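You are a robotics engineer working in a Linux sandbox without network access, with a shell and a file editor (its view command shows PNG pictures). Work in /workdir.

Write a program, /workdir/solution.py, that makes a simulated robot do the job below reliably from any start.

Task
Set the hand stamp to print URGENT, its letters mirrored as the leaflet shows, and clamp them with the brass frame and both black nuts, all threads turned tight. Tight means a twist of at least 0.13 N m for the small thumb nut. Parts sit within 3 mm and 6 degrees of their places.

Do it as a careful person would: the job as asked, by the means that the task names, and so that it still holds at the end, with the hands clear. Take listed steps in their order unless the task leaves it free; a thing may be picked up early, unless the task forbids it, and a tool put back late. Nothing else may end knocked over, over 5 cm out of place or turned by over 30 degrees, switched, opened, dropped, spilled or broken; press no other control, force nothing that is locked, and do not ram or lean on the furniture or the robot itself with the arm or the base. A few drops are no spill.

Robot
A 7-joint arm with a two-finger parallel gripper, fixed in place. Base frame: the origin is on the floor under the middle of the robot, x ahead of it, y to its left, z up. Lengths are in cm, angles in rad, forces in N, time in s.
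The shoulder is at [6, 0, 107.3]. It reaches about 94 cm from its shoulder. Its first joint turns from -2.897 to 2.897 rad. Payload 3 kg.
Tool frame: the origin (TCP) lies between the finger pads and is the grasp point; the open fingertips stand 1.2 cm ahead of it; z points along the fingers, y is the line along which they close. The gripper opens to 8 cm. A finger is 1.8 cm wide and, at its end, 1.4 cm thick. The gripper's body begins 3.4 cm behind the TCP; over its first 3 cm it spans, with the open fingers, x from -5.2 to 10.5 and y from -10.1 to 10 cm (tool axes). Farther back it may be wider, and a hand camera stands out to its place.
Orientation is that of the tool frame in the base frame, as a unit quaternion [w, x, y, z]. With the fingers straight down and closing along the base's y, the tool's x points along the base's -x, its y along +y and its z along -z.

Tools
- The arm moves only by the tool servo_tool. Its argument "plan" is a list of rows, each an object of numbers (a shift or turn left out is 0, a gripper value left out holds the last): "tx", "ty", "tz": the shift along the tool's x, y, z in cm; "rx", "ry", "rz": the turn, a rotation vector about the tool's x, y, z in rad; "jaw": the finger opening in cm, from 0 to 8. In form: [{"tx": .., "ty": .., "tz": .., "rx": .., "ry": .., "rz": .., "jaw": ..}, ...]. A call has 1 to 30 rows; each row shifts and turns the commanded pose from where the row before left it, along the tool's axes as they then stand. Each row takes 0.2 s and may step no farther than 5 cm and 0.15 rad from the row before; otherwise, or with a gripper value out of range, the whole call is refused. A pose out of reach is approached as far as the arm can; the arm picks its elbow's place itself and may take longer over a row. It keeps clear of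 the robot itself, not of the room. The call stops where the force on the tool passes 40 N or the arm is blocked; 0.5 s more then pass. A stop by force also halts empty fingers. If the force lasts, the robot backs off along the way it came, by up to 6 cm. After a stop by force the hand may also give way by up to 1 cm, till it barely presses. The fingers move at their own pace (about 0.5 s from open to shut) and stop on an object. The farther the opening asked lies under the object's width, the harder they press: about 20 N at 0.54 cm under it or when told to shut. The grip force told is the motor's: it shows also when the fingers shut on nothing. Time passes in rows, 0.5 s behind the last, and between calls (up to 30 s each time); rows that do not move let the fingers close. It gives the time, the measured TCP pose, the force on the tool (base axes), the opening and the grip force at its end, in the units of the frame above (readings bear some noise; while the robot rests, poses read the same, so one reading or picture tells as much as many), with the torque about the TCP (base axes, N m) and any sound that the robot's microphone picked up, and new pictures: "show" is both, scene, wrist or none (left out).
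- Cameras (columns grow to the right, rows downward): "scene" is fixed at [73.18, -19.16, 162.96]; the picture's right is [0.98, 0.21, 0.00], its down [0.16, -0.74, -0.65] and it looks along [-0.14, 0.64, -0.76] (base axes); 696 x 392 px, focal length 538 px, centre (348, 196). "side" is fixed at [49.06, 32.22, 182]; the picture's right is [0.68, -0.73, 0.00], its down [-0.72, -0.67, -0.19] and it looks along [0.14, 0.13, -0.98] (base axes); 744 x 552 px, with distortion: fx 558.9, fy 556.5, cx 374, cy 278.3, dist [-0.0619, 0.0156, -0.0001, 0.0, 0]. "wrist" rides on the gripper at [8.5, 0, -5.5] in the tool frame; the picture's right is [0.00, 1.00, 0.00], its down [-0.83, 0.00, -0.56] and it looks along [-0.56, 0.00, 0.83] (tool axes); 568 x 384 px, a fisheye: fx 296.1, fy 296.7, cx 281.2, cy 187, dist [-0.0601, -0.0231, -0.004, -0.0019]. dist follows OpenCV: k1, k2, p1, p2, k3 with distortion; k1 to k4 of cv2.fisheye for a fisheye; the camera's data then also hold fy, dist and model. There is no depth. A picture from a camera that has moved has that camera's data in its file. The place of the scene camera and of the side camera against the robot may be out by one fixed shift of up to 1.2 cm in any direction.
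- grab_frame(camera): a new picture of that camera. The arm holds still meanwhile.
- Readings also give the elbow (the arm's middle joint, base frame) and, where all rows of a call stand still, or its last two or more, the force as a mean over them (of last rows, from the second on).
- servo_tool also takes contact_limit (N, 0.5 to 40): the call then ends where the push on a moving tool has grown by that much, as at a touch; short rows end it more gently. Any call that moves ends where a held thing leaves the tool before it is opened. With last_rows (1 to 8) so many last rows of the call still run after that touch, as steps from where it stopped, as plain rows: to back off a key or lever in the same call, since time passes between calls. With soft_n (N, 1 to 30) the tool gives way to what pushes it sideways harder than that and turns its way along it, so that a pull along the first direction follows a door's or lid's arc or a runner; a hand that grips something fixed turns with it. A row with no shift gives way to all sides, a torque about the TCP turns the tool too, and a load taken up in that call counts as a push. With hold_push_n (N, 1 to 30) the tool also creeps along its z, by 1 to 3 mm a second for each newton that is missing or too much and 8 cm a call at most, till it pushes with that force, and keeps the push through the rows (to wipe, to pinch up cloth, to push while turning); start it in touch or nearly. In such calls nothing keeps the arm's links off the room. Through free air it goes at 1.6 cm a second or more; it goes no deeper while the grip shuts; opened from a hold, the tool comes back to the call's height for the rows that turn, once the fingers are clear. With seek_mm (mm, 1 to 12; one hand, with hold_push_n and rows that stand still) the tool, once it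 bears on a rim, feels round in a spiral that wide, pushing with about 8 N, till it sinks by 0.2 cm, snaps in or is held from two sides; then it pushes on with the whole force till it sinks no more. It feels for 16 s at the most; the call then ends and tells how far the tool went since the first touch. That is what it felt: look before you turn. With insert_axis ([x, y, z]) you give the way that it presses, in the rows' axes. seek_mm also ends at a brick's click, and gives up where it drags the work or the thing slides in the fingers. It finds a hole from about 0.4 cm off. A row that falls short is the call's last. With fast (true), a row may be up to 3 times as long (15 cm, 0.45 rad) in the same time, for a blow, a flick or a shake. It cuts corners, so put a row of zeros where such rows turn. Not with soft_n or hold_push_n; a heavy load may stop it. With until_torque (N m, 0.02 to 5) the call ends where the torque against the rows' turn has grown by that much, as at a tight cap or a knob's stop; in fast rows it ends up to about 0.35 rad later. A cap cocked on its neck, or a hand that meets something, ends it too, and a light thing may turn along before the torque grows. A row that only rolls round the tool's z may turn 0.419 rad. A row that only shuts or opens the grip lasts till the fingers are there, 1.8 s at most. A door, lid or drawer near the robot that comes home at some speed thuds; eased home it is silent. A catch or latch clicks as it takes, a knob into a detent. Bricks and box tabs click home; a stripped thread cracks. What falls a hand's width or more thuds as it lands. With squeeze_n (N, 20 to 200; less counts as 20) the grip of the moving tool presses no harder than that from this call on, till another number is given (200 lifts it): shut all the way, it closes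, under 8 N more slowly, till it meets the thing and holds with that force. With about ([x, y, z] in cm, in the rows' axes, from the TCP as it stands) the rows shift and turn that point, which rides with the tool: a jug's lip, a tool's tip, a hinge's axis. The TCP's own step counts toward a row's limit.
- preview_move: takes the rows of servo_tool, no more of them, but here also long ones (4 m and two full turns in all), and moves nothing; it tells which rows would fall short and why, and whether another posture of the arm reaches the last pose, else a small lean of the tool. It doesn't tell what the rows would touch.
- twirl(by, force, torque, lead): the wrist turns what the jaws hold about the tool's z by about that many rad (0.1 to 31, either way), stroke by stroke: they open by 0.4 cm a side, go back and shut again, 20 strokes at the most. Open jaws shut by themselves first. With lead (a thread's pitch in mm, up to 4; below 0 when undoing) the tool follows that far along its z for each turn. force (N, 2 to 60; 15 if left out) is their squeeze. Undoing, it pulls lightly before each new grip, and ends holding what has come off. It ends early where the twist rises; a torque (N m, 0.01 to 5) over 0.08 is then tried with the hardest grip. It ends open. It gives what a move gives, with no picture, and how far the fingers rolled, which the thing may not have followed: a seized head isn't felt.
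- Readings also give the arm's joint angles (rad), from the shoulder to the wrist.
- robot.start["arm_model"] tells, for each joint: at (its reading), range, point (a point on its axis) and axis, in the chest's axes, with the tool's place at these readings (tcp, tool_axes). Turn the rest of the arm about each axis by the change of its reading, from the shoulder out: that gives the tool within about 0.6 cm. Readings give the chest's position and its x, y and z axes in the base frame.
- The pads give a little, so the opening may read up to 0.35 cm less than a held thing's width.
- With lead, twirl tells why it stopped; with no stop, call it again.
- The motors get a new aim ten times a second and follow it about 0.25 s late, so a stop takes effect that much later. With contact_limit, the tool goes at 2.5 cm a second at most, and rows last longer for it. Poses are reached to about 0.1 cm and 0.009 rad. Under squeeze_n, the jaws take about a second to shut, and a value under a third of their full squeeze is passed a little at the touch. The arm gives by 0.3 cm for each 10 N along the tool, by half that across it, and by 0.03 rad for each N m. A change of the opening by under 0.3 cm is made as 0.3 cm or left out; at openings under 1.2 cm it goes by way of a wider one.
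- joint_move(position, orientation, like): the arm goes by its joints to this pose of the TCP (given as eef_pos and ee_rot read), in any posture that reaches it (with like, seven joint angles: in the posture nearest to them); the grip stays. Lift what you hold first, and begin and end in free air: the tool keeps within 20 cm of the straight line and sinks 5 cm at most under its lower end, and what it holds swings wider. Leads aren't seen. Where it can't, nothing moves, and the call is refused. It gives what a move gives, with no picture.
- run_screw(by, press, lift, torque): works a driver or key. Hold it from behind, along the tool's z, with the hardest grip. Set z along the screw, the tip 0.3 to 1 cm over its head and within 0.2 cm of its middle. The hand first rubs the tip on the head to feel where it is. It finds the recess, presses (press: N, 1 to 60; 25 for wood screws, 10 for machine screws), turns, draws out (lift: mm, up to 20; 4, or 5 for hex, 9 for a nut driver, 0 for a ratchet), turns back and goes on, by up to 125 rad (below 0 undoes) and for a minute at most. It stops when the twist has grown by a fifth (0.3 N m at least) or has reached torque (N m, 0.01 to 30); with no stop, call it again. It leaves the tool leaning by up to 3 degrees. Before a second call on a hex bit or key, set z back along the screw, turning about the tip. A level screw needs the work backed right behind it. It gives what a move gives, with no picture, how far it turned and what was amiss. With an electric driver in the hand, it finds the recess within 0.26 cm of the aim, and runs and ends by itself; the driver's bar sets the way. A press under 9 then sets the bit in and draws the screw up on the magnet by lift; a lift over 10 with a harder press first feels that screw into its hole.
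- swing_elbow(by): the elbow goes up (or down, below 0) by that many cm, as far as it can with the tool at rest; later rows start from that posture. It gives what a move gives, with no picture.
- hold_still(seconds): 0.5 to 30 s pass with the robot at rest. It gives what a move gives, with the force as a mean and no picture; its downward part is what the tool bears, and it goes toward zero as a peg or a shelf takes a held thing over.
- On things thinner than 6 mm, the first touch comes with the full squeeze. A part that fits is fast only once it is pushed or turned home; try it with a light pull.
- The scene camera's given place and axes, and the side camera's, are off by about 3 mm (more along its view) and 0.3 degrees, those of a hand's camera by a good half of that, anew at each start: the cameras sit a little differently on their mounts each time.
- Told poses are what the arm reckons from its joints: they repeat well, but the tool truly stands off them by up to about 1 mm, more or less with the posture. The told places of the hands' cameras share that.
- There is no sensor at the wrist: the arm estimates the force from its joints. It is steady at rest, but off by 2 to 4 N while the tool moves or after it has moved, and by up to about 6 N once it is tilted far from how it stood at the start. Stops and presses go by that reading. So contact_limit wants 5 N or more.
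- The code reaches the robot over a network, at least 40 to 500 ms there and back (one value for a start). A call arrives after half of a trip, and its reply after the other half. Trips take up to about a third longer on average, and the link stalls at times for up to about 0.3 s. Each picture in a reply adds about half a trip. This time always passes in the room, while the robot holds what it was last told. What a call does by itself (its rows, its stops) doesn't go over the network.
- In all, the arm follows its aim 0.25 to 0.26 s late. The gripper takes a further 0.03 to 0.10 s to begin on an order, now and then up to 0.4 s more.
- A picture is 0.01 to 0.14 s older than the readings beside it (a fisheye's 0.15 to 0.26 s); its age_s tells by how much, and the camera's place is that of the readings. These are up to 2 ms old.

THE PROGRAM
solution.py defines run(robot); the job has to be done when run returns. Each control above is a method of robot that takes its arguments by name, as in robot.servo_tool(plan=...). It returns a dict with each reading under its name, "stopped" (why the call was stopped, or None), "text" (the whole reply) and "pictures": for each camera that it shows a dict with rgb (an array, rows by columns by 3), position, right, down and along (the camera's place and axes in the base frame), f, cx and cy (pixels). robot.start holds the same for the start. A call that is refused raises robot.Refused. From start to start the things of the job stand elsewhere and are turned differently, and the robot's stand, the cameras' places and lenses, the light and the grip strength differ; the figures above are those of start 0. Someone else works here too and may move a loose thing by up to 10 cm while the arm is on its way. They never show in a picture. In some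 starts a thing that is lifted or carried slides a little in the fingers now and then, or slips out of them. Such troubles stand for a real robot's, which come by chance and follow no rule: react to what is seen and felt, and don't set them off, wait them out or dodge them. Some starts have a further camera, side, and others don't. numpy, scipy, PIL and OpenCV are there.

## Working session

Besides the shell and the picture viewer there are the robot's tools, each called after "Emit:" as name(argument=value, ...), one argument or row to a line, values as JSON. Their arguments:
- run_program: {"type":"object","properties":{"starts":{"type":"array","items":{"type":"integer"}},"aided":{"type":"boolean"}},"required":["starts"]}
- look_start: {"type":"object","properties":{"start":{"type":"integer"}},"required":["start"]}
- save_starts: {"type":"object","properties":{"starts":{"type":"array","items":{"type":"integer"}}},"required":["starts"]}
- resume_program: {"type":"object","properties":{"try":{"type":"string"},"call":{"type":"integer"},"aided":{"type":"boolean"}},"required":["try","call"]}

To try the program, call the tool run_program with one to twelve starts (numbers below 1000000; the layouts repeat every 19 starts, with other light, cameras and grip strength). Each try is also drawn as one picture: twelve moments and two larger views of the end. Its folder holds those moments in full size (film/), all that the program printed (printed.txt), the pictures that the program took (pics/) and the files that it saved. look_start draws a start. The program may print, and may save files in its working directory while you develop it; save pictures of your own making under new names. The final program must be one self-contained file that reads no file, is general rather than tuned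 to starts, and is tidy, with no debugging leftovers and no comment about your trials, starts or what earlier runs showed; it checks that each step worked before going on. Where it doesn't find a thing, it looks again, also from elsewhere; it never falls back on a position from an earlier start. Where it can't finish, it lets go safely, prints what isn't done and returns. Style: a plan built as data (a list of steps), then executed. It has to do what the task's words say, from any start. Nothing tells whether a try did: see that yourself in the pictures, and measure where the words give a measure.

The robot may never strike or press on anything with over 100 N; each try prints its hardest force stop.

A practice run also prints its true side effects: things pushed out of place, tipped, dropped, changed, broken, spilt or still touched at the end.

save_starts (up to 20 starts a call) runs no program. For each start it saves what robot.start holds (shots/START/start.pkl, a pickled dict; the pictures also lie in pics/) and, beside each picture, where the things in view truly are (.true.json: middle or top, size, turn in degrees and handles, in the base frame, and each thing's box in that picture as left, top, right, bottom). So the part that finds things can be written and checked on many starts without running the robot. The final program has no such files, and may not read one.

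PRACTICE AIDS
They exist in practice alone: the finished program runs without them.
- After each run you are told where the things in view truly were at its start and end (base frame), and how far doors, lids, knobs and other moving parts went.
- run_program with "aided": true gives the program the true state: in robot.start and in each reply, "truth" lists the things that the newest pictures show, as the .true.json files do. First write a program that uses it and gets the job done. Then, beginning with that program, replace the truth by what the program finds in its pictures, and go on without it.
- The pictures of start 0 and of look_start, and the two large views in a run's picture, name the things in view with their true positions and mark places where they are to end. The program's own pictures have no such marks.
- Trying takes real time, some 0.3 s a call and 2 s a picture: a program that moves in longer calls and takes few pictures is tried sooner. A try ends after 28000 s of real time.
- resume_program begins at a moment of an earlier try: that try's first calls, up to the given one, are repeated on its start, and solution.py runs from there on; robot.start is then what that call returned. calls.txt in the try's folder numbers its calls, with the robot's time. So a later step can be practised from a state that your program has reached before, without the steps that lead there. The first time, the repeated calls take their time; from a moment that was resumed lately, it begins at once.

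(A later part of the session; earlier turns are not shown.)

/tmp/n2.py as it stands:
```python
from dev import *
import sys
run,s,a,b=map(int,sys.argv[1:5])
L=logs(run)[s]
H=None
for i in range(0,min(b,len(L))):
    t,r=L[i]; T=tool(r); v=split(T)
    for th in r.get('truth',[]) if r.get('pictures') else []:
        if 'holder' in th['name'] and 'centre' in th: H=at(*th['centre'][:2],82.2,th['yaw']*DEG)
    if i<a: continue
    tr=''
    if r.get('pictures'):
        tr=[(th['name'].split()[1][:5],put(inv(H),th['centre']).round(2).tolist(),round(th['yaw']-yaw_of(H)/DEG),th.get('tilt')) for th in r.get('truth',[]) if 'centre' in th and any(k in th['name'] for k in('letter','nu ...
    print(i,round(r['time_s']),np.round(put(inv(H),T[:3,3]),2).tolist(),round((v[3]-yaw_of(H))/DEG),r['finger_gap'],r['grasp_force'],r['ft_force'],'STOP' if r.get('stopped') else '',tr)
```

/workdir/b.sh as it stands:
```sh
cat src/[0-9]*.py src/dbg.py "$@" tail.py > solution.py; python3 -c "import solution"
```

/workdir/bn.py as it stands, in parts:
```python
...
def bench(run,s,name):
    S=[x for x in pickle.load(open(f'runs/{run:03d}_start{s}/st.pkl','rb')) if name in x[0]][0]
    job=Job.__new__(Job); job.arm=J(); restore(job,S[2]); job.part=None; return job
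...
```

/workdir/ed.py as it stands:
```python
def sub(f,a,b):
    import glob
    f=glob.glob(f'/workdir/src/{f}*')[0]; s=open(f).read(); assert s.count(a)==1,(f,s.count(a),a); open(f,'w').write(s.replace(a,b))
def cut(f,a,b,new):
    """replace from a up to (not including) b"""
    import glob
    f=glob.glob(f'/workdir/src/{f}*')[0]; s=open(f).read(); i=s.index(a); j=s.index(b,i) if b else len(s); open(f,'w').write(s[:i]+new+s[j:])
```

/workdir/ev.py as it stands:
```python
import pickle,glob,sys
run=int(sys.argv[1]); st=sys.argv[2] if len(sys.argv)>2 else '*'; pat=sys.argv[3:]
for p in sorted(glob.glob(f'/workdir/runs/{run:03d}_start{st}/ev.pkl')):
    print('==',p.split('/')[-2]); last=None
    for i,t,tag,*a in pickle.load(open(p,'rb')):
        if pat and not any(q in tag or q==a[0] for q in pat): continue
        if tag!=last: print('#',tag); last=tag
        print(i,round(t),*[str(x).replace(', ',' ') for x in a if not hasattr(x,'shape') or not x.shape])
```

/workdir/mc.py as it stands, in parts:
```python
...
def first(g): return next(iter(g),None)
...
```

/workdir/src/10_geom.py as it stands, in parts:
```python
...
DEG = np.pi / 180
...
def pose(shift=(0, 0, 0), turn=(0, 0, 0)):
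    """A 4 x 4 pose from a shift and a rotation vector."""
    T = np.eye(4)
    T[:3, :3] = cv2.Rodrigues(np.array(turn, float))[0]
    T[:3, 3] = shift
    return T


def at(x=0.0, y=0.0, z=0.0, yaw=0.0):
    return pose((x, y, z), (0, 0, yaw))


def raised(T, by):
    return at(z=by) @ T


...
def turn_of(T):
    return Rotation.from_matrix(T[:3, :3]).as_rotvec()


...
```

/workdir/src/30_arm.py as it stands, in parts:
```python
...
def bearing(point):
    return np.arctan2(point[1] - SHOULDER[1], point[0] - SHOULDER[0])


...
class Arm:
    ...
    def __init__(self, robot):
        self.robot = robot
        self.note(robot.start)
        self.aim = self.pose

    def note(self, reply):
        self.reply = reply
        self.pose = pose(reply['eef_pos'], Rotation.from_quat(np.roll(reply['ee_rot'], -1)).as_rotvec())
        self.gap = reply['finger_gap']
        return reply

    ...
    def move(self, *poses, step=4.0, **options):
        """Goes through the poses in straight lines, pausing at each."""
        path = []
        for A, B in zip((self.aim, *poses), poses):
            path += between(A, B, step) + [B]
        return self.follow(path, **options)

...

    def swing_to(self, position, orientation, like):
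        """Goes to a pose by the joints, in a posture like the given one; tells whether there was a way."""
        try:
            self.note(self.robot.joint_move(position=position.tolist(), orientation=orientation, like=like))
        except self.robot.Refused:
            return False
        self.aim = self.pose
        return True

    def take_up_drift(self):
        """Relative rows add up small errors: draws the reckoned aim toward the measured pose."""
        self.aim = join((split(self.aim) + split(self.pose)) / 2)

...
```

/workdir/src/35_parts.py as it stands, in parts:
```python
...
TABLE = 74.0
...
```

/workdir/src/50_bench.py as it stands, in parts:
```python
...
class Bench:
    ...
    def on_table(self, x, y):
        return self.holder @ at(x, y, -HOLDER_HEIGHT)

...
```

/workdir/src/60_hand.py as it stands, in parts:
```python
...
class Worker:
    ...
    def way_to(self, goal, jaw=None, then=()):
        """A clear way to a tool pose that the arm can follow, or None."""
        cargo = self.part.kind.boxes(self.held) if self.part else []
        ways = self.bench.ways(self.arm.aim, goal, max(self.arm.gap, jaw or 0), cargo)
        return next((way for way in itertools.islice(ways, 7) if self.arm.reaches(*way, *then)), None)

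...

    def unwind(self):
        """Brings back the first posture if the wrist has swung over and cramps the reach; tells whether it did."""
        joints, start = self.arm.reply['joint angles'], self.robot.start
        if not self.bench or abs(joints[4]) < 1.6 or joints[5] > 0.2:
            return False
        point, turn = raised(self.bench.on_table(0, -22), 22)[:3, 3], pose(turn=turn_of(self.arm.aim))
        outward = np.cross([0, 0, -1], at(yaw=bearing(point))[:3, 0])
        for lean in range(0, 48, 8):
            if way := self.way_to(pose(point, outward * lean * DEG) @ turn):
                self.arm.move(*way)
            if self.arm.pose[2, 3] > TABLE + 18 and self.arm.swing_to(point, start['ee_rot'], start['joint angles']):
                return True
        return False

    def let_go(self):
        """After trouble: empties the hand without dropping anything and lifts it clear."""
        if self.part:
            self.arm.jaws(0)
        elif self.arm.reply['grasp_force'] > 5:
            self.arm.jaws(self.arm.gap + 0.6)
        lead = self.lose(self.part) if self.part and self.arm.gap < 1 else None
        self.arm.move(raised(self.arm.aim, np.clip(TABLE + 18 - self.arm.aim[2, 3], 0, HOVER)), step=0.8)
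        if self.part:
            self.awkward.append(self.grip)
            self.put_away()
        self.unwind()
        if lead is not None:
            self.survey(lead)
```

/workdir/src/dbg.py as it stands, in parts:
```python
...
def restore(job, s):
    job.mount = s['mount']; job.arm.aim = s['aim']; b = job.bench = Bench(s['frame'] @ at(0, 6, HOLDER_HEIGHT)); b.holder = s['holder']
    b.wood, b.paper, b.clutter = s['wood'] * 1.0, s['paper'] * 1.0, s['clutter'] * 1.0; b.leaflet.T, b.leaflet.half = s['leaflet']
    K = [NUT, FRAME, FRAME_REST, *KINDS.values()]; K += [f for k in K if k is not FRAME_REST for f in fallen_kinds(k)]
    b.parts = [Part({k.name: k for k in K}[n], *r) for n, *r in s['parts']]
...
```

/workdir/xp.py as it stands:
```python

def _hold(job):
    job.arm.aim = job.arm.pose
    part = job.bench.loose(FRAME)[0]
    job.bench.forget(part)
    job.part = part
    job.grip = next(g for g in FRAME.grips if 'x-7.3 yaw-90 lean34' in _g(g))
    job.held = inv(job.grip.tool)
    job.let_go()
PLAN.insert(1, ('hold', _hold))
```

```bash
cd /workdir && cat > /tmp/x.py <<'EOF'
from ed import *
cut('60','''    def unwind(self):''','''    def let_go(self):''','''    def unwind(self):
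        """Brings back the first posture if the wrist has swung over; tells whether that has freed it."""
        if not self.bench or not self.arm.is_cramped():
            return False
        point, turn = raised(self.bench.on_table(0, -22), 22)[:3, 3], pose(turn=turn_of(self.arm.aim))
        outward = np.cross([0, 0, -1], at(yaw=bearing(point))[:3, 0])
        for lean in range(0, 48, 8):
            if way := self.way_to(pose(point, outward * lean * DEG) @ turn):
                self.arm.move(*way)
            if self.arm.pose[2, 3] > TABLE + 18 and self.arm.swing_to(point):
                break
        return not self.arm.is_cramped()

''')
cut('30','''    def swing_to(self''','''    def take_up_drift(self):''','''    def is_cramped(self):
        """Whether the wrist has swung over to the side on which it can hardly bend."""
        joints = self.reply['joint angles']
        return abs(joints[4]) > 1.6 and joints[5] < 0.2

    def swing_to(self, point):
        """Goes to a point by the joints, in a posture like the first; tells whether there was a way."""
        try:
            self.note(self.robot.joint_move(position=point.tolist(), orientation=self.first['ee_rot'],
                                            like=self.first['joint angles']))
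        except self.robot.Refused:
            return False
        self.aim = self.pose
        return True

''')
sub('30','''        self.note(robot.start)
''','''        self.first = self.note(robot.start)
''')
sub('dbg','''    job.mount = s['mount'];''','''    job.arm.first = {'ee_rot': [0.0, 0.0, 1.0, 0.001], 'joint angles': [0.744, -0.417, 0.014, 2.316, 0.007, 1.243, 0.752]}
    job.mount = s['mount'];''')
EOF
python3 -c "exec(open('/tmp/x.py').read())"; cat >> xp.py <<'EOF'
ATTEMPTS = 1
EOF
sh b.sh res.py xp.py
```

```text
(no output)
```

Emit:
resume_program(
  try="069_start223",
  call=160,
  aided=true,
)

```text
start 223: the program ran to its end; ended at 342 s after 34 calls; force stops 0; side effects: none; picture: runs/076_start223/film.png
truly, at the start (base frame, cm): letter u block middle [40.2, 49.4, 75.2], turned -45.0 degrees; letter r block middle [48.9, 55.3, 75.2], turned 110.0 degrees; letter g block middle [53.8, 46.2, 75.2], turned 75.0 degrees; letter e block middle [58.4, 22.7, 75.2], turned -180.0 degrees; letter n block middle [57.1, 61.0, 75.2], turned 104.0 degrees; letter t block middle [46.5, 45.8, 75.2], turned -80.0 degrees; brass frame middle [67.2, 26.8, 75.6], turned -49.0 degrees; small thumb nut middle [48.1, 31.0, 74.5], turned -11.0 degrees; small thumb nut middle [67.2, 12.7, 74.5], turned 39.0 degrees; letter f block middle [44.4, 38.3, 75.2], turned -39.0 degrees; letter c block middle [53.8, 39.5, 75.2], turned -49.0 degrees
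truly, at the end (base frame, cm): letter u block middle [72.5, 40.0, 82.6], turned -45.0 degrees; letter r block middle [71.2, 41.2, 82.6], turned -45.0 degrees; letter g block middle [70.0, 42.5, 82.6], turned -45.0 degrees; letter e block middle [68.8, 43.7, 82.6], turned -45.0 degrees; letter n block middle [67.5, 44.9, 82.6], turned 135.0 degrees; letter t block middle [66.2, 46.2, 82.6], turned -45.0 degrees; brass frame middle [69.4, 43.1, 82.4], turned -45.0 degrees; small thumb nut middle [48.1, 31.0, 74.5], turned -11.0 degrees; small thumb nut middle [67.2, 12.7, 74.5], turned 39.0 degrees; stamp holder middle [69.3, 43.1, 79.5], turned -45.0 degrees; letter c block middle [53.8, 39.5, 75.2], turned -49.0 degrees; frame rest middle [67.2, 26.8, 74.7], turned -49.0 degrees; stamp leaflet middle [79.5, 65.8, 87.3], turned -36.0 degrees; letter f block middle [44.4, 38.3, 75.2], turned -39.0 degrees; sender label middle [92.3, 20.4, 80.5], turned 45.0 degrees; green seal middle [95.9, 16.0, 80.6], turned -45.0 degrees
The stamp is set to URGENT and clamped.
t 341.9 calls 30 cpu 5
```

```bash
cd /workdir && cp -r src src_bak9 && sh b.sh && echo ok
```

```text
ok
```

Emit:
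run_program(
  starts=[226,233,234,235,236,237,239,240,241,242,243,245],
  aided=true,
)

```text
start 226: the program ran to its end; ended at 1278 s after 542 calls; force stops 0; side effects: none; picture: runs/077_start226/film.png
truly, at the start (base frame, cm): letter u block middle [53.2, 57.1, 75.2], turned -2.0 degrees; letter r block middle [57.1, 54.3, 75.2], turned -46.0 degrees; letter g block middle [59.9, 34.5, 75.2], turned 89.0 degrees; letter e block middle [75.6, 36.6, 75.2], turned 51.0 degrees; letter n block middle [67.3, 25.3, 75.2], turned -36.0 degrees; letter t block middle [53.9, 38.4, 75.2], turned -32.0 degrees; brass frame middle [73.0, 28.5, 75.6], turned -41.0 degrees; small thumb nut middle [66.4, 45.4, 74.5], turned 90.0 degrees; small thumb nut middle [72.1, 19.9, 74.5], turned -157.0 degrees
truly, at the end (base frame, cm): letter u block middle [79.5, 47.2, 82.6], turned -45.0 degrees; letter r block middle [78.2, 48.4, 82.6], turned -45.0 degrees; letter g block middle [77.0, 49.7, 82.6], turned -45.0 degrees; letter e block middle [75.8, 50.9, 82.6], turned -45.0 degrees; letter n block middle [74.5, 52.1, 82.6], turned 135.0 degrees; letter t block middle [73.3, 53.4, 82.6], turned -45.0 degrees; brass frame middle [76.4, 50.3, 82.4], turned -45.0 degrees; small thumb nut middle [70.8, 55.9, 83.1], turned 59.0 degrees; small thumb nut middle [82.1, 44.5, 83.1], turned 177.0 degrees; stamp holder middle [76.5, 50.2, 79.5], turned -45.0 degrees; letter c block middle [60.9, 46.6, 75.2], turned -49.0 degrees; stamp leaflet middle [88.7, 59.9, 87.3], turned -50.0 degrees; letter f block middle [51.5, 45.4, 75.2], turned -39.0 degrees; frame rest middle [73.0, 28.5, 74.7], turned -41.0 degrees; red tape gun middle [44.2, 70.2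, 76.9], turned 55.0 degrees; sender label middle [99.3, 27.5, 80.5], turned 45.0 degrees
truly, parts that move: white carton right wall turns from 90 (shut) to 0 (open) degrees: 2 at the start, 2 to 2 on the way, 2 at the end; white carton right bottom flap turns from 90 (shut) to 0 (open) degrees: -0 at the start, -0 to -0 on the way, -0 at the end
The nut stands still in the hardest grip and bears 0.26 N m.
The nut stands still in the hardest grip and bears 0.31 N m.
The stamp is set to URGENT and clamped.
t 1277.7 calls 511 cpu 16

start 233: the program ran to its end; ended at 816 s after 401 calls; force stops 0; side effects: none; picture: runs/077_start233/film.png
truly, at the start (base frame, cm): letter u block middle [64.7, 15.0, 75.2], turned -73.0 degrees; letter r block middle [46.4, 50.4, 75.2], turned 132.0 degrees; letter g block middle [50.2, 24.7, 75.2], turned 88.0 degrees; letter e block middle [33.4, 43.4, 75.2], turned -163.0 degrees; letter n block middle [54.9, 20.3, 75.2], turned -50.0 degrees; letter t block middle [55.6, 37.2, 75.2], turned -57.0 degrees; brass frame middle [64.7, 25.2, 75.6], turned -46.0 degrees; small thumb nut middle [50.1, 36.5, 74.5], turned -84.0 degrees; small thumb nut middle [53.3, 32.0, 74.5], turned 54.0 degrees
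truly, at the end (base frame, cm): letter u block middle [65.3, 40.1, 82.6], turned -45.0 degrees; letter r block middle [64.1, 41.3, 82.6], turned -45.0 degrees; letter g block middle [62.8, 42.6, 82.6], turned -44.0 degrees; letter e block middle [61.6, 43.8, 82.6], turned -44.0 degrees; letter n block middle [60.4, 45.0, 82.6], turned -44.0 degrees; letter t block middle [59.1, 46.3, 82.6], turned -44.0 degrees; brass frame middle [62.3, 43.1, 82.4], turned -45.0 degrees; small thumb nut middle [56.6, 48.8, 83.1], turned -84.0 degrees; small thumb nut middle [67.9, 37.4, 83.1], turned 26.0 degrees; stamp holder middle [62.2, 43.1, 79.5], turned -45.0 degrees; letter c block middle [46.7, 39.5, 75.2], turned -49.0 degrees; frame rest middle [64.8, 25.2, 74.7], turned -46.0 degrees; stamp leaflet middle [76.5, 63.4, 87.3], turned -54.0 degrees; letter f block middle [37.3, 38.3, 75.2], turned -39.0 degrees; sender label middle [85.2, 20.4, 80.5], turned 45.0 degrees; green seal middle [88.8, 16.0, 80.6], turned -45.0 degrees
truly, parts that move: white carton right wall turns from 90 (shut) to 0 (open) degrees: 2 at the start, 2 to 2 on the way, 2 at the end; white carton right bottom flap turns from 90 (shut) to 0 (open) degrees: -0 at the start, -0 to -0 on the way, -0 at the end
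The nut stands still in the hardest grip and bears 0.21 N m.
The nut stands still in the hardest grip and bears 0.26 N m.
The stamp is set to URGENT and clamped.
t 816.1 calls 373 cpu 16

start 234: the program ran to its end; ended at 805 s after 376 calls; force stops 0; side effects: none; picture: runs/077_start234/film.png
truly, at the start (base frame, cm): letter u block middle [35.2, 44.3, 75.2], turned 77.0 degrees; letter r block middle [52.0, 30.7, 75.2], turned 19.0 degrees; letter g block middle [59.6, 23.8, 75.2], turned -33.0 degrees; letter e block middle [39.6, 55.9, 75.2], turned 66.0 degrees; letter n block middle [64.6, 29.2, 75.2], turned 82.0 degrees; letter t block middle [42.4, 36.1, 75.2], turned 147.0 degrees; brass frame middle [53.5, 41.4, 75.6], turned -32.0 degrees; small thumb nut middle [47.1, 62.2, 74.5], turned 77.0 degrees; small thumb nut middle [38.3, 39.2, 74.5], turned 30.0 degrees; letter f block middle [33.8, 48.9, 75.2], turned -39.0 degrees
truly, at the end (base frame, cm): letter u block middle [61.8, 50.8, 82.6], turned -45.0 degrees; letter r block middle [60.5, 52.0, 82.6], turned -45.0 degrees; letter g block middle [59.2, 53.3, 82.6], turned -45.0 degrees; letter e block middle [58.1, 54.5, 82.6], turned -45.0 degrees; letter n block middle [56.8, 55.7, 82.6], turned 135.0 degrees; letter t block middle [55.5, 57.0, 82.6], turned -45.0 degrees; brass frame middle [58.7, 53.8, 82.4], turned -45.0 degrees; small thumb nut middle [53.0, 59.5, 83.1], turned 58.0 degrees; small thumb nut middle [64.3, 48.1, 83.1], turned -7.0 degrees; stamp holder middle [58.7, 53.8, 79.5], turned -45.0 degrees; frame rest middle [53.5, 41.4, 74.7], turned -32.0 degrees; letter c block middle [43.2, 50.1, 75.2], turned -49.0 degrees; stamp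 leaflet middle [70.8, 73.8, 87.3], turned -54.0 degrees; letter f block middle [33.8, 48.9, 75.2], turned -39.0 degrees; sender label middle [81.7, 31.0, 80.5], turned 45.0 degrees; green seal middle [85.3, 26.6, 80.6], turned -45.0 degrees
truly, parts that move: white carton right wall turns from 90 (shut) to 0 (open) degrees: 2 at the start, 2 to 2 on the way, 2 at the end
The nut stands still in the hardest grip and bears 0.33 N m.
The nut stands still in the hardest grip and bears 0.24 N m.
The stamp is set to URGENT and clamped.
t 805.1 calls 346 cpu 18

start 235: the program ran to its end; ended at 885 s after 423 calls; force stops 0; side effects: none; picture: runs/077_start235/film.png
truly, at the start (base frame, cm): letter u block middle [38.3, 65.0, 75.2], turned 174.0 degrees; letter r block middle [43.3, 28.4, 75.2], turned 103.0 degrees; letter g block middle [34.4, 43.2, 75.2], turned -109.0 degrees; letter e block middle [50.6, 18.9, 75.2], turned -112.0 degrees; letter n block middle [48.4, 47.7, 75.2], turned -81.0 degrees; letter t block middle [34.7, 33.1, 75.2], turned 111.0 degrees; brass frame middle [54.4, 35.4, 75.6], turned -23.0 degrees; small thumb nut middle [26.9, 55.7, 74.5], turned 163.0 degrees; small thumb nut middle [53.9, 24.2, 74.5], turned 8.0 degrees; stamp holder middle [55.2, 50.2, 79.5], turned -45.0 degrees; letter c block middle [39.7, 46.6, 75.2], turned -49.0 degrees; letter f block middle [30.3, 45.4, 75.2], turned -39.0 degrees; frame rest middle [54.4, 35.4, 74.7], turned -23.0 degrees
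truly, at the end (base frame, cm): letter u block middle [58.3, 47.0, 82.6], turned -45.0 degrees; letter r block middle [57.0, 48.3, 82.6], turned -45.0 degrees; letter g block middle [55.7, 49.6, 82.6], turned -45.0 degrees; letter e block middle [54.6, 50.8, 82.6], turned -45.0 degrees; letter n block middle [53.3, 52.0, 82.6], turned -45.0 degrees; letter t block middle [52.1, 53.3, 82.6], turned -45.0 degrees; brass frame middle [55.1, 50.1, 82.4], turned 135.0 degrees; small thumb nut middle [60.8, 44.5, 83.1], turned 102.0 degrees; small thumb nut middle [49.5, 55.9, 83.1], turned -34.0 degrees; stamp holder middle [55.1, 50.2, 79.5], turned -45.0 degrees; stamp leaflet middle [66.9, 65.4, 87.3], turned -35.0 degrees; frame rest middle [54.4, 35.4, 74.7], turned -23.0 degrees; letter c block middle [39.7, 46.6, 75.2], turned -49.0 degrees; letter f block middle [30.3, 45.4, 75.2], turned -39.0 degrees; sender label middle [78.1, 27.5, 80.5], turned 45.0 degrees; green seal middle [81.8, 23.1, 80.6], turned -45.0 degrees
truly, parts that move: white carton right top flap turns from 90 (shut) to 0 (open) degrees: -0 at the start, -0 to -0 on the way, -0 at the end; white carton right bottom flap turns from 90 (shut) to 0 (open) degrees: -0 at the start, -0 to -0 on the way, -0 at the end; white carton right wall turns from 90 (shut) to 0 (open) degrees: 2 at the start, 2 to 2 on the way, 2 at the end
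lay on the brass frame: a pose was out of reach
let go: stopped in row 11: the held thing left the tool; the commanded pose is now the measured one
The nut stands still in the hardest grip and bears 0.34 N m.
The nut stands still in the hardest grip and bears 0.32 N m.
The stamp is set to URGENT and clamped.
t 885.0 calls 382 cpu 24

start 236: the program ran to its end; ended at 798 s after 403 calls; force stops 0; side effects: none; picture: runs/077_start236/film.png
truly, at the start (base frame, cm): letter u block middle [53.9, 43.7, 75.2], turned 175.0 degrees; letter r block middle [41.4, 59.4, 75.2], turned -66.0 degrees; letter g block middle [50.2, 53.3, 75.2], turned -66.0 degrees; letter e block middle [58.9, 22.6, 75.2], turned 7.0 degrees; letter n block middle [38.0, 35.0, 75.2], turned -168.0 degrees; letter t block middle [51.6, 38.3, 75.2], turned 130.0 degrees; brass frame middle [61.5, 31.6, 75.6], turned -24.0 degrees; small thumb nut middle [49.3, 41.4, 74.5], turned 27.0 degrees; small thumb nut middle [43.7, 38.3, 74.5], turned 129.0 degrees; letter f block middle [37.3, 45.4, 75.2], turned -39.0 degrees
truly, at the end (base frame, cm): letter u block middle [65.3, 47.2, 82.6], turned -45.0 degrees; letter r block middle [64.1, 48.5, 82.6], turned -44.0 degrees; letter g block middle [62.8, 49.7, 82.6], turned -44.0 degrees; letter e block middle [61.6, 51.0, 82.6], turned -45.0 degrees; letter n block middle [60.4, 52.2, 82.6], turned 135.0 degrees; letter t block middle [59.1, 53.5, 82.6], turned -45.0 degrees; brass frame middle [62.3, 50.3, 82.4], turned -45.0 degrees; small thumb nut middle [56.6, 55.9, 83.1], turned -12.0 degrees; small thumb nut middle [67.9, 44.6, 83.1], turned 89.0 degrees; stamp holder middle [62.2, 50.3, 79.5],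 turned -45.0 degrees; stamp leaflet middle [72.0, 64.5, 87.3], turned -39.0 degrees; letter c block middle [46.7, 46.6, 75.2], turned -49.0 degrees; frame rest middle [61.5, 31.6, 74.7], turned -24.0 degrees; letter f block middle [37.3, 45.4, 75.2], turned -39.0 degrees; sender label middle [85.2, 27.5, 80.5], turned 45.0 degrees; green seal middle [88.8, 23.1, 80.6], turned -45.0 degrees
truly, parts that move: white carton right wall turns from 90 (shut) to 0 (open) degrees: 2 at the start, 2 to 2 on the way, 2 at the end
The nut stands still in the hardest grip and bears 0.36 N m.
The nut stands still in the hardest grip and bears 0.41 N m.
The stamp is set to URGENT and clamped.
t 797.9 calls 373 cpu 22

start 237: the program ran to its end; ended at 847 s after 422 calls; force stops 0; side effects: none; picture: runs/077_start237/film.png
truly, at the start (base frame, cm): letter u block middle [62.6, 40.9, 75.2], turned -56.0 degrees; letter r block middle [52.9, 26.4, 75.2], turned 55.0 degrees; letter g block middle [37.7, 35.6, 75.2], turned -57.0 degrees; letter e block middle [47.5, 35.7, 75.2], turned -74.0 degrees; letter n block middle [44.2, 30.9, 75.2], turned 170.0 degrees; letter t block middle [59.4, 18.7, 75.2], turned -145.0 degrees; brass frame middle [66.8, 28.4, 75.6], turned -40.0 degrees; small thumb nut middle [63.5, 22.9, 74.5], turned 78.0 degrees; small thumb nut middle [67.7, 19.2, 74.5], turned 34.0 degrees; letter f block middle [40.9, 41.9, 75.2], turned -39.0 degrees; letter c block middle [50.3, 43.1, 75.2], turned -49.0 degrees; frame rest middle [66.8, 28.4, 74.7], turned -40.0 degrees
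truly, at the end (base frame, cm): letter u block middle [68.9, 43.6, 82.6], turned -45.0 degrees; letter r block middle [67.6, 44.9, 82.6], turned -45.0 degrees; letter g block middle [66.3, 46.2, 82.6], turned -45.0 degrees; letter e block middle [65.1, 47.4, 82.6], turned -45.0 degrees; letter n block middle [63.9, 48.6, 82.6], turned 135.0 degrees; letter t block middle [62.6, 49.9, 82.6], turned -45.0 degrees; brass frame middle [65.8, 46.8, 82.4], turned -45.0 degrees; small thumb nut middle [60.1, 52.4, 83.1], turned 42.0 degrees; small thumb nut middle [71.4, 41.1, 83.1], turned -3.0 degrees; stamp holder middle [65.8, 46.7, 79.5], turned -45.0 degrees; stamp leaflet middle [78.4, 59.0, 87.3], turned -52.0 degrees; letter c block middle [50.3, 43.1, 75.2], turned -49.0 degrees; frame rest middle [66.8, 28.4, 74.7], turned -40.0 degrees; letter f block middle [40.9, 41.9, 75.2], turned -39.0 degrees; sender label middle [88.7, 24.0, 80.5], turned 45.0 degrees; green seal middle [92.4, 19.6, 80.6], turned -45.0 degrees
truly, parts that move: white carton right top flap turns from 90 (shut) to 0 (open) degrees: -0 at the start, -0 to -0 on the way, -0 at the end
set the letter E: stopped in row 20: the held thing left the tool; the commanded pose is now the measured one
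set the letter T: stopped in row 15: the held thing left the tool; the commanded pose is now the measured one
The nut stands still in the hardest grip and bears 0.18 N m.
The nut stands still in the hardest grip and bears 0.28 N m.
The stamp is set to URGENT and clamped.
t 846.9 calls 384 cpu 30

start 239: the program ran to its end; ended at 853 s after 396 calls; force stops 0; side effects: none; picture: runs/077_start239/film.png
truly, at the start (base frame, cm): letter u block middle [50.4, 16.3, 75.2], turned 124.0 degrees; letter r block middle [49.8, 41.1, 75.2], turned 80.0 degrees; letter g block middle [59.9, 2.3, 75.2], turned -99.0 degrees; letter e block middle [39.0, 41.4, 75.2], turned 108.0 degrees; letter n block middle [39.9, 18.0, 75.2], turned -120.0 degrees; letter t block middle [62.9, 5.5, 75.2], turned 95.0 degrees; brass frame middle [56.5, 21.3, 75.6], turned -59.0 degrees; small thumb nut middle [46.9, 18.3, 74.5], turned -58.0 degrees; small thumb nut middle [62.2, 26.5, 74.5], turned -47.0 degrees; letter f block middle [37.3, 31.3, 75.2], turned -39.0 degrees; letter c block middle [46.7, 32.5, 75.2], turned -49.0 degrees; frame rest middle [56.5, 21.3, 74.7], turned -59.0 degrees; stamp holder middle [62.2, 36.1, 79.5], turned -45.0 degrees
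truly, at the end (base frame, cm): letter u block middle [65.3, 32.9, 82.6], turned -45.0 degrees; letter r block middle [64.1, 34.1, 82.6], turned -45.0 degrees; letter g block middle [62.8, 35.4, 82.6], turned -45.0 degrees; letter e block middle [61.6, 36.6, 82.6], turned -45.0 degrees; letter n block middle [60.4, 37.9, 82.6], turned -45.0 degrees; letter t block middle [59.1, 39.2, 82.6], turned -45.0 degrees; brass frame middle [62.2, 36.1, 82.4], turned -46.0 degrees; small thumb nut middle [67.8, 30.4, 83.1], turned -104.0 degrees; small thumb nut middle [56.6, 41.8, 83.1], turned -94.0 degrees; stamp holder middle [62.2, 36.1, 79.5], turned -45.0 degrees; stamp leaflet middle [75.8, 49.6, 87.3], turned -59.0 degrees; letter c block middle [46.7, 32.5, 75.2], turned -49.0 degrees; frame rest middle [56.5, 21.3, 74.7], turned -59.0 degrees; letter f block middle [37.3, 31.3, 75.2], turned -39.0 degrees; red tape gun middle [30.1, 56.1, 76.9], turned 55.0 degrees; sender label middle [85.2, 13.4, 80.5], turned 45.0 degrees
truly, parts that move: white carton right wall turns from 90 (shut) to 0 (open) degrees: 2 at the start, 2 to 2 on the way, 2 at the end
The nut stands still in the hardest grip and bears 0.43 N m.
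The nut stands still in the hardest grip and bears 0.37 N m.
The stamp is set to URGENT and clamped.
t 852.8 calls 366 cpu 19

start 240: the program ran to its end; ended at 841 s after 388 calls; force stops 0; side effects: none; picture: runs/077_start240/film.png
truly, at the start (base frame, cm): letter u block middle [61.6, 31.4, 75.2], turned -162.0 degrees; letter r block middle [44.7, 33.4, 75.2], turned 27.0 degrees; letter g block middle [56.3, 34.2, 75.2], turned 151.0 degrees; letter e block middle [50.0, 41.2, 75.2], turned -14.0 degrees; letter n block middle [28.2, 45.9, 75.2], turned -122.0 degrees; letter t block middle [40.2, 31.5, 75.2], turned -32.0 degrees; brass frame middle [56.7, 25.5, 75.6], turned -45.0 degrees; small thumb nut middle [40.4, 38.7, 74.5], turned 101.0 degrees; small thumb nut middle [47.1, 58.5, 74.5], turned -119.0 degrees; letter f block middle [33.8, 41.9, 75.2], turned -39.0 degrees; letter c block middle [43.2, 43.1, 75.2], turned -49.0 degrees; stamp holder middle [58.7, 46.7, 79.5], turned -45.0 degrees; frame rest middle [56.7, 25.5, 74.7], turned -45.0 degrees
truly, at the end (base frame, cm): letter u block middle [61.8, 43.5, 82.6], turned -45.0 degrees; letter r block middle [60.6, 44.7, 82.6], turned -45.0 degrees; letter g block middle [59.3, 46.0, 82.6], turned -45.0 degrees; letter e block middle [58.1, 47.2, 82.6], turned -45.0 degrees; letter n block middle [56.9, 48.5, 82.6], turned -45.0 degrees; letter t block middle [55.6, 49.7, 82.6], turned -46.0 degrees; brass frame middle [58.7, 46.6, 82.4], turned -46.0 degrees; small thumb nut middle [64.3, 41.0, 83.1], turned 72.0 degrees; small thumb nut middle [53.1, 52.3, 83.1], turned -147.0 degrees; stamp holder middle [58.7, 46.6, 79.5], turned -45.0 degrees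; letter c block middle [43.2, 43.1, 75.2], turned -49.0 degrees; stamp leaflet middle [74.2, 64.3, 87.3], turned -37.0 degrees; frame rest middle [56.7, 25.5, 74.7], turned -45.0 degrees; letter f block middle [33.8, 41.9, 75.2], turned -39.0 degrees; sender label middle [81.7, 24.0, 80.5], turned 45.0 degrees; green seal middle [85.3, 19.6, 80.6], turned -45.0 degrees
truly, parts that move: white carton back bottom flap turns from 90 (shut) to 0 (open) degrees: 0 at the start, 0 to 0 on the way, 0 at the end; white carton back wall turns from 90 (shut) to 0 (open) degrees: 178 at the start, 178 to 178 on the way, 178 at the end; white carton right bottom flap turns from 90 (shut) to 0 (open) degrees: -0 at the start, -0 to -0 on the way, -0 at the end; white carton right wall turns from 90 (shut) to 0 (open) degrees: 2 at the start, 2 to 2 on the way, 2 at the end; white carton right top flap turns from 90 (shut) to 0 (open) degrees: -0 at the start, -0 to -0 on the way, -0 at the end
The nut stands still in the hardest grip and bears 0.26 N m.
The nut stands still in the hardest grip and bears 0.21 N m.
The stamp is set to URGENT and clamped.
t 840.9 calls 358 cpu 17

start 241: the program ran to its end; ended at 1075 s after 475 calls; force stops 0; side effects: none; picture: runs/077_start241/film.png
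truly, at the start (base frame, cm): letter u block middle [58.5, 42.0, 75.2], turned 32.0 degrees; letter r block middle [82.2, 25.0, 75.2], turned 113.0 degrees; letter g block middle [64.8, 33.2, 75.2], turned 82.0 degrees; letter e block middle [53.3, 46.6, 75.2], turned 83.0 degrees; letter n block middle [48.0, 29.0, 75.2], turned -25.0 degrees; letter t block middle [60.1, 49.0, 75.2], turned -2.0 degrees; brass frame middle [73.2, 21.6, 75.6], turned -45.0 degrees; small thumb nut middle [57.3, 21.2, 74.5], turned 52.0 degrees; small thumb nut middle [72.1, 11.3, 74.5], turned -80.0 degrees; letter f block middle [47.9, 34.8, 75.2], turned -39.0 degrees; letter c block middle [57.3, 36.0, 75.2], turned -49.0 degrees; stamp holder middle [72.8, 39.6, 79.5], turned -45.0 degrees; frame rest middle [73.2, 21.6, 74.7], turned -45.0 degrees
truly, at the end (base frame, cm): letter u block middle [75.9, 36.4, 82.6], turned -46.0 degrees; letter r block middle [74.7, 37.7, 82.6], turned -46.0 degrees; letter g block middle [73.4, 39.0, 82.6], turned -46.0 degrees; letter e block middle [72.2, 40.2, 82.6], turned -46.0 degrees; letter n block middle [71.0, 41.4, 82.6], turned -46.0 degrees; letter t block middle [69.7, 42.7, 82.6], turned -46.0 degrees; brass frame middle [72.9, 39.6, 82.4], turned -45.0 degrees; small thumb nut middle [67.2, 45.3, 83.1], turned 20.0 degrees; small thumb nut middle [78.5, 33.9, 83.1], turned -66.0 degrees; stamp holder middle [72.8, 39.6, 79.5], turned -45.0 degrees; letter c block middle [57.3, 36.0, 75.2], turned -49.0 degrees; stamp leaflet middle [85.5, 48.7, 87.3], turned -47.0 degrees; letter f block middle [47.9, 34.8, 75.2], turned -39.0 degrees; frame rest middle [73.2, 21.6, 74.7], turned -45.0 degrees; red tape gun middle [40.7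, 59.6, 76.9], turned 55.0 degrees; sender label middle [95.8, 16.9, 80.5], turned 45.0 degrees
truly, parts that move: white carton right top flap turns from 90 (shut) to 0 (open) degrees: -0 at the start, -0 to -0 on the way, -0 at the end; white carton right bottom flap turns from 90 (shut) to 0 (open) degrees: -0 at the start, -0 to -0 on the way, -0 at the end; white carton right wall turns from 90 (shut) to 0 (open) degrees: 2 at the start, 2 to 2 on the way, 2 at the end
set the letter E: stopped in row 19: the held thing left the tool; the commanded pose is now the measured one
set the letter E: stopped in row 9: the held thing left the tool; the commanded pose is now the measured one
The nut stands still in the hardest grip and bears 0.26 N m.
The nut stands still in the hardest grip and bears 0.27 N m.
The stamp is set to URGENT and clamped.
t 1074.6 calls 438 cpu 21

start 242: the program ran to its end; ended at 845 s after 414 calls; force stops 0; side effects: none; picture: runs/077_start242/film.png
truly, at the start (base frame, cm): letter u block middle [40.2, 49.4, 75.2], turned -45.0 degrees; letter r block middle [48.9, 55.3, 75.2], turned 110.0 degrees; letter g block middle [53.8, 46.2, 75.2], turned 75.0 degrees; letter e block middle [58.4, 22.7, 75.2], turned -180.0 degrees; letter n block middle [57.1, 61.0, 75.2], turned 104.0 degrees; letter t block middle [46.5, 45.8, 75.2], turned -80.0 degrees; brass frame middle [67.2, 26.8, 75.6], turned -49.0 degrees; small thumb nut middle [48.1, 31.0, 74.5], turned -11.0 degrees; small thumb nut middle [67.2, 12.7, 74.5], turned 39.0 degrees; postcard middle [83.4, 4.2, 75.4], turned -45.0 degrees
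truly, at the end (base frame, cm): letter u block middle [72.4, 40.1, 82.6], turned -45.0 degrees; letter r block middle [71.2, 41.3, 82.6], turned -45.0 degrees; letter g block middle [69.9, 42.6, 82.6], turned -45.0 degrees; letter e block middle [68.7, 43.8, 82.6], turned -45.0 degrees; letter n block middle [67.5, 45.1, 82.6], turned 135.0 degrees; letter t block middle [66.2, 46.4, 82.6], turned -45.0 degrees; brass frame middle [69.3, 43.2, 82.4], turned -45.0 degrees; small thumb nut middle [63.6, 48.9, 83.1], turned -61.0 degrees; small thumb nut middle [74.9, 37.5, 83.1], turned -22.0 degrees; stamp holder middle [69.3, 43.2, 79.5], turned -45.0 degrees; frame rest middle [67.2, 26.8, 74.7], turned -49.0 degrees; letter c block middle [53.8, 39.5, 75.2], turned -49.0 degrees; stamp leaflet middle [79.5, 65.8, 87.3], turned -36.0 degrees; letter f block middle [44.4, 38.3, 75.2], turned -39.0 degrees; sender label middle [92.3, 20.4, 80.5], turned 45.0 degrees; green seal middle [95.9, 16.0, 80.6], turned -45.0 degrees
truly, parts that move: white carton right bottom flap turns from 90 (shut) to 0 (open) degrees: -0 at the start, -0 to -0 on the way, -0 at the end; white carton right wall turns from 90 (shut) to 0 (open) degrees: 2 at the start, 2 to 2 on the way, 2 at the end; white carton right top flap turns from 90 (shut) to 0 (open) degrees: -0 at the start, -0 to -0 on the way, -0 at the end
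The nut stands still in the hardest grip and bears 0.50 N m.
The nut stands still in the hardest grip and bears 0.48 N m.
The stamp is set to URGENT and clamped.
t 845.3 calls 381 cpu 19

start 243: the program ran to its end; ended at 819 s after 388 calls; force stops 0; side effects: none; picture: runs/077_start243/film.png
truly, at the start (base frame, cm): letter u block middle [41.9, 50.9, 75.2], turned -51.0 degrees; letter r block middle [55.9, 39.4, 75.2], turned -116.0 degrees; letter g block middle [44.3, 44.0, 75.2], turned 84.0 degrees; letter e block middle [47.3, 47.7, 75.2], turned -15.0 degrees; letter n block middle [57.5, 11.4, 75.2], turned 89.0 degrees; letter t block middle [32.7, 42.0, 75.2], turned -69.0 degrees; brass frame middle [55.1, 24.1, 75.6], turned -46.0 degrees; small thumb nut middle [69.0, 21.0, 74.5], turned -1.0 degrees; small thumb nut middle [44.7, 31.2, 74.5], turned -121.0 degrees; letter f block middle [37.3, 38.3, 75.2], turned -39.0 degrees; letter c block middle [46.7, 39.5, 75.2], turned -49.0 degrees; stamp holder middle [62.2, 43.1, 79.5], turned -45.0 degrees; frame rest middle [55.1, 24.1, 74.7], turned -46.0 degrees
truly, at the end (base frame, cm): letter u block middle [65.3, 40.1, 82.6], turned -45.0 degrees; letter r block middle [64.1, 41.3, 82.6], turned -45.0 degrees; letter g block middle [62.8, 42.6, 82.6], turned -45.0 degrees; letter e block middle [61.6, 43.8, 82.6], turned -45.0 degrees; letter n block middle [60.4, 45.0, 82.6], turned 135.0 degrees; letter t block middle [59.1, 46.3, 82.6], turned -45.0 degrees; brass frame middle [62.2, 43.2, 82.4], turned -45.0 degrees; small thumb nut middle [67.8, 37.5, 83.1], turned -43.0 degrees; small thumb nut middle [56.6, 48.9, 83.1], turned -146.0 degrees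; stamp holder middle [62.2, 43.2, 79.5], turned -45.0 degrees; stamp leaflet middle [71.8, 56.4, 87.3], turned -50.0 degrees; letter c block middle [46.7, 39.5, 75.2], turned -49.0 degrees; frame rest middle [55.1, 24.1, 74.7], turned -46.0 degrees; letter f block middle [37.3, 38.3, 75.2], turned -39.0 degrees; sender label middle [85.2, 20.4, 80.5], turned 45.0 degrees; green seal middle [88.8, 16.0, 80.6], turned -45.0 degrees
truly, parts that move: white carton right wall turns from 90 (shut) to 0 (open) degrees: 2 at the start, 2 to 2 on the way, 2 at the end; white carton right bottom flap turns from 90 (shut) to 0 (open) degrees: -0 at the start, -0 to -0 on the way, -0 at the end
The nut stands still in the hardest grip and bears 0.18 N m.
The nut stands still in the hardest grip and bears 0.23 N m.
The stamp is set to URGENT and clamped.
t 819.0 calls 357 cpu 19

start 245: the program ran to its end; ended at 946 s after 680 calls; force stops 0; side effects: none; picture: runs/077_start245/film.png
truly, at the start (base frame, cm): letter u block middle [53.2, 57.1, 75.2], turned -2.0 degrees; letter r block middle [57.1, 54.3, 75.2], turned -46.0 degrees; letter g block middle [59.9, 34.5, 75.2], turned 89.0 degrees; letter e block middle [75.6, 36.6, 75.2], turned 51.0 degrees; letter n block middle [67.3, 25.3, 75.2], turned -36.0 degrees; letter t block middle [53.9, 38.4, 75.2], turned -32.0 degrees; brass frame middle [73.0, 28.5, 75.6], turned -41.0 degrees; small thumb nut middle [66.4, 45.4, 74.5], turned 90.0 degrees; small thumb nut middle [72.1, 19.9, 74.5], turned -157.0 degrees
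truly, at the end (base frame, cm): letter u block middle [79.6, 47.1, 82.6], turned -45.0 degrees; letter r block middle [78.3, 48.3, 82.6], turned -45.0 degrees; letter g block middle [77.0, 49.5, 82.6], turned -45.0 degrees; letter e block middle [74.3, 52.3, 82.1], turned 136.0 degrees; letter n block middle [67.3, 25.3, 75.2], turned -36.0 degrees; letter t block middle [53.9, 38.4, 75.2], turned -32.0 degrees; brass frame middle [73.0, 28.5, 75.6], turned -41.0 degrees; small thumb nut middle [66.4, 45.4, 74.5], turned 90.0 degrees; small thumb nut middle [72.1, 19.9, 74.5], turned -157.0 degrees; red tape gun middle [44.2, 70.2, 76.9], turned 55.0 degrees; letter f block middle [51.5, 45.4, 75.2], turned -39.0 degrees; letter c block middle [60.9, 46.6, 75.2], turned -49.0 degrees; white carton right bottom flap middle [21.2, 79.2, 74.4], turned to -0.0 degrees (shut 90.0, open 0.0); white carton right wall middle [27.2, 85.2, 74.4], turned to 2.0 degrees (shut 90.0, open 0.0); white carton right top flap middle [33.2, 91.2, 74.4], turned to -0.0 degrees (shut 90.0, open 0.0); white carton back bottom flap middle [18.5, 81.4, 75.1], turned to 0.0 degrees (shut 90.0, open 0.0)
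truly, parts that move: white carton right wall turns from 90 (shut) to 0 (open) degrees: 2 at the start, 2 to 2 on the way, 2 at the end; white carton right bottom flap turns from 90 (shut) to 0 (open) degrees: -0 at the start, -0 to -0 on the way, -0 at the end; white carton back bottom flap turns from 90 (shut) to 0 (open) degrees: 0 at the start, 0 to 0 on the way, 0 at the end; white carton back wall turns from 90 (shut) to 0 (open) degrees: 178 at the start, 178 to 178 on the way, 178 at the end; white carton right top flap turns from 90 (shut) to 0 (open) degrees: -0 at the start, -0 to -0 on the way, -0 at the end
set the letter E: the E is not at its place
set the letter E: the E is not to be seen
set the letter E: the E is not to be seen
set the letter E: the E is not to be seen
set the letter E: the E is not to be seen
set the letter E: the E is not to be seen
set the letter E: the E is not to be seen
set the letter E: the E is not to be seen
Not done: set the letter E, set the letter N, set the letter T, lay on the brass frame, set on the left nut, run the left nut down, tighten the left nut, set on the right nut, run the right nut down, tighten the right nut, make sure that both nuts are tight, inspect the stamp
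t 946.3 calls 481 cpu 197
```

```bash
cd /workdir && python3 ev.py 77 245 2>/dev/null | sed -n '/letter E/,$p' | grep -v "preview no\|find_leaning" | cut -c1-170 | head -24; python3 -c "import sys; sys.argv=['x',77,245,96,116]; exec(open('/tmp/n2.py').read())" | cut -c1-300; python3 ev.py 77 235 | sed -n '/lay on/,/set on the left/p' | grep -v "preview no\|find_placed\|fit_held" | cut -c1-170
```

```text
# set the letter E
79 144 shift E
80 148 take E grip x-0.1 yaw-180 lean20 skew[0.0 0.0 -15.0] [9.0 -10.12 -8.2 0.0 0.0 95.93]
81 148 take [-0.04 0.02 0.0 0.0 0.0 0.02] 1.0
84 154 set_down [-3.0 -17.0 -8.2 -0.0 -0.0 -30.0]
86 159 fit_held [0.04 0.01 -0.21 -0.03 3.11 -0.01] 0.73
88 162 release [-3.02 -17.04 -8.12 -0.14 -0.08 -30.23] [0.7 1.0 0.1]
91 169 take E grip x-0.0 yaw-90 lean35 skew0 [-3.0 -17.0 -8.2 -0.0 -0.0 -30.0]
92 169 take [0.31 -0.11 0.0 -0.0 0.0 -0.19] 1.0
95 174 fit_held [0.01 -0.0 -0.05 0.71 0.03 -0.0] 0.91
98 181 fit_held [0.01 -0.0 -0.05 0.37 0.03 0.01] 0.81
98 181 refit_holder [0.01 0.01 0.0 0.0 0.0 -0.15] 1.0
102 186 release [-1.06 0.03 0.2 0.24 -0.03 0.02] [-1.8 0.5 -1.3]
105 189 find_placed [-0.0 -0.0 0.0 0.0 0.0 -0.0] 0.0
105 189 find_placed [-0.0 -0.0 0.0 0.0 0.0 -0.0] 0.0
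107 192 find_placed [-0.0 -0.0 0.0 0.0 0.0 -0.0] 0.0
107 192 find_placed [-0.0 -0.0 0.0 0.0 0.0 -0.0] 0.0
107 192 TROUBLE the E is not at its place
108 194 search E [-1.1 0.0 -0.8]
110 195 match 0.55 E on its side [41.78 60.19 74.0 0.0 0.0 108.0]
110 195 match 0.63 E on its face [72.66 64.43 74.0 0.0 0.0 108.0]
110 195 match 0.46 E on its side [47.43 51.86 74.0 0.0 0.0 18.0]
110 195 match 0.58 E on its side [46.51 67.27 74.0 0.0 0.0 144.0]
110 195 match 0.5 E on its face [51.61 51.93 74.0 0.0 0.0 0.0]
96 175 [-2.74, -17.37, -3.15] 240 1.4 42.9 [0.0, 0.4, -2.4]  
97 180 [-1.41, -0.15, 5.39] 270 1.4 42.9 [-1.6, 0.3, 0.4]  
98 181 [-1.41, -0.14, 5.43] 270 1.4 43.2 [-1.6, 0.3, 0.4]  [('u', [4.45, 0.07, 0.4], 0, 0), ('r', [2.69, -0.0, 0.4], 0, 0), ('g', [0.57, 0.0, 0.4], 0, 0), ('e', [-1.41, 0.0, 3.6], 0, 0)]
99 182 [-1.46, -0.15, 3.47] 270 1.4 42.6 [0.4, 1.0, -2.1]  
100 184 [-0.76, -0.14, 3.4] 270 1.4 43.4 [-3.3, -0.2, -1.1]  
101 185 [-1.05, -0.08, 3.44] 270 1.4 42.9 [-1.5, 0.9, -1.1]  
102 186 [-1.03, -0.06, 3.32] 270 1.4 42.4 [-1.8, 0.5, -1.3]  
103 187 [-1.03, -0.06, 3.33] 270 2.3 0.0 [-1.7, 0.5, -1.2]  
104 189 [-1.06, -0.08, 5.96] 270 2.3 0.1 [-0.1, 3.1, -0.5]  
105 189 [-1.07, -0.08, 5.95] 270 2.3 0.1 [-0.1, 3.1, -0.4]  [('u', [4.45, 0.07, 0.4], 0, 0), ('r', [2.69, -0.0, 0.4], 0, 0), ('g', [0.92, -0.07, 0.4], 0, 0), ('e', [-2.97, 0.0, -0.1], 181, 90)]
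106 191 [-1.05, -6.21, 6.19] 270 7.99 0.1 [0.3, 1.7, 0.0]  
107 192 [-1.07, -6.2, 6.18] 270 7.99 0.0 [0.2, 1.7, 0.0]  [('u', [4.45, 0.07, 0.4], 0, 0), ('r', [2.69, -0.0, 0.4], 0, 0), ('g', [0.92, -0.07, 0.4], 0, 0), ('e', [-2.97, 0.0, -0.1], 181, 90)]
108 194 [-1.07, -6.16, 9.29] 270 7.99 0.1 [-1.3, -0.4, -1.1]  
109 194 [-1.08, -6.16, 12.1] 270 7.99 0.0 [0.1, 0.6, -1.0]  
110 195 [-1.09, -6.17, 12.09] 270 7.99 0.1 [0.1, 0.5, -1.0]  [('u', [4.45, 0.07, 0.4], 0, 0), ('r', [2.69, -0.0, 0.4], 0, 0), ('g', [0.92, -0.07, 0.4], 0, 0), ('e', [-2.97, 0.0, -0.1], 181, 90)]
111 201 [-31.44, -20.8, 0.48] 270 7.99 0.1 [-0.3, -0.4, 0.3]  
112 202 [-31.55, -20.83, 0.46] 270 7.99 0.0 [0.1, 0.6, -0.8]  [('u', [4.45, 0.07, 0.4], 0, 0), ('r', [2.69, -0.0, 0.4], 0, 0), ('g', [0.92, -0.07, 0.4], 0, 0), ('e', [-2.97, 0.0, -0.1], 181, 90)]
113 204 [-18.72, -22.46, -1.15] 270 7.99 0.2 [-1.0, 1.0, -0.7]  
114 205 [-18.76, -22.45, -1.15] 270 7.99 0.1 [-1.0, 0.9, -0.7]  [('u', [4.45, 0.07, 0.4], 0, 0), ('r', [2.69, -0.0, 0.4], 0, 0), ('g', [0.92, -0.07, 0.4], 0, 0), ('e', [-2.97, 0.0, -0.1], 181, 90)]
115 208 [0.06, -6.24, 13.01] 270 7.99 0.2 [-0.4, -0.7, -1.4]  
# lay on the brass frame
134 274 take frame grip x7.3 yaw-90 lean26 skew0 [9.98 -11.07 -6.86 -0.34 1.94 -157.52]
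135 275 take [0.05 -0.05 0.09 -0.06 0.08 -0.02] 0.84
142 294 refit_holder [-0.03 -0.02 0.0 0.0 0.0 0.13] 0.99
143 295 TROUBLE a pose was out of reach
145 298 set_down [-3.0 -17.0 -8.2 -0.0 -0.0 -90.0]
146 304 stop stopped in row 11: the held thing left the tool; the commanded pose is [42.41 27.58 87.5] [0.1 0.2 0.3] -0.03
146 304 TROUBLE stopped in row 11: the held thing left the tool; the commanded pose is now the m
150 314 unwind [0.679 0.141 -0.192 2.353 -2.505 -0.216 -0.827] [1.119 -0.033 -0.319 2.421 -0.017 0.756 0.812] True
153 324 take frame grip x-0.0 yaw-180 lean-0 skew0 [0.23 -25.7 -8.0 0.16 1.53 -3.21]
154 325 take [-0.06 0.03 -0.18 0.05 -1.25 -0.04] 0.81
160 337 refit_holder [-0.0 0.03 0.0 0.0 0.0 -0.18] 0.99
164 345 release [-0.01 -0.05 0.49 -0.13 0.12 -0.31] [1.1 -0.5 -0.7]
# set on the left nut
```

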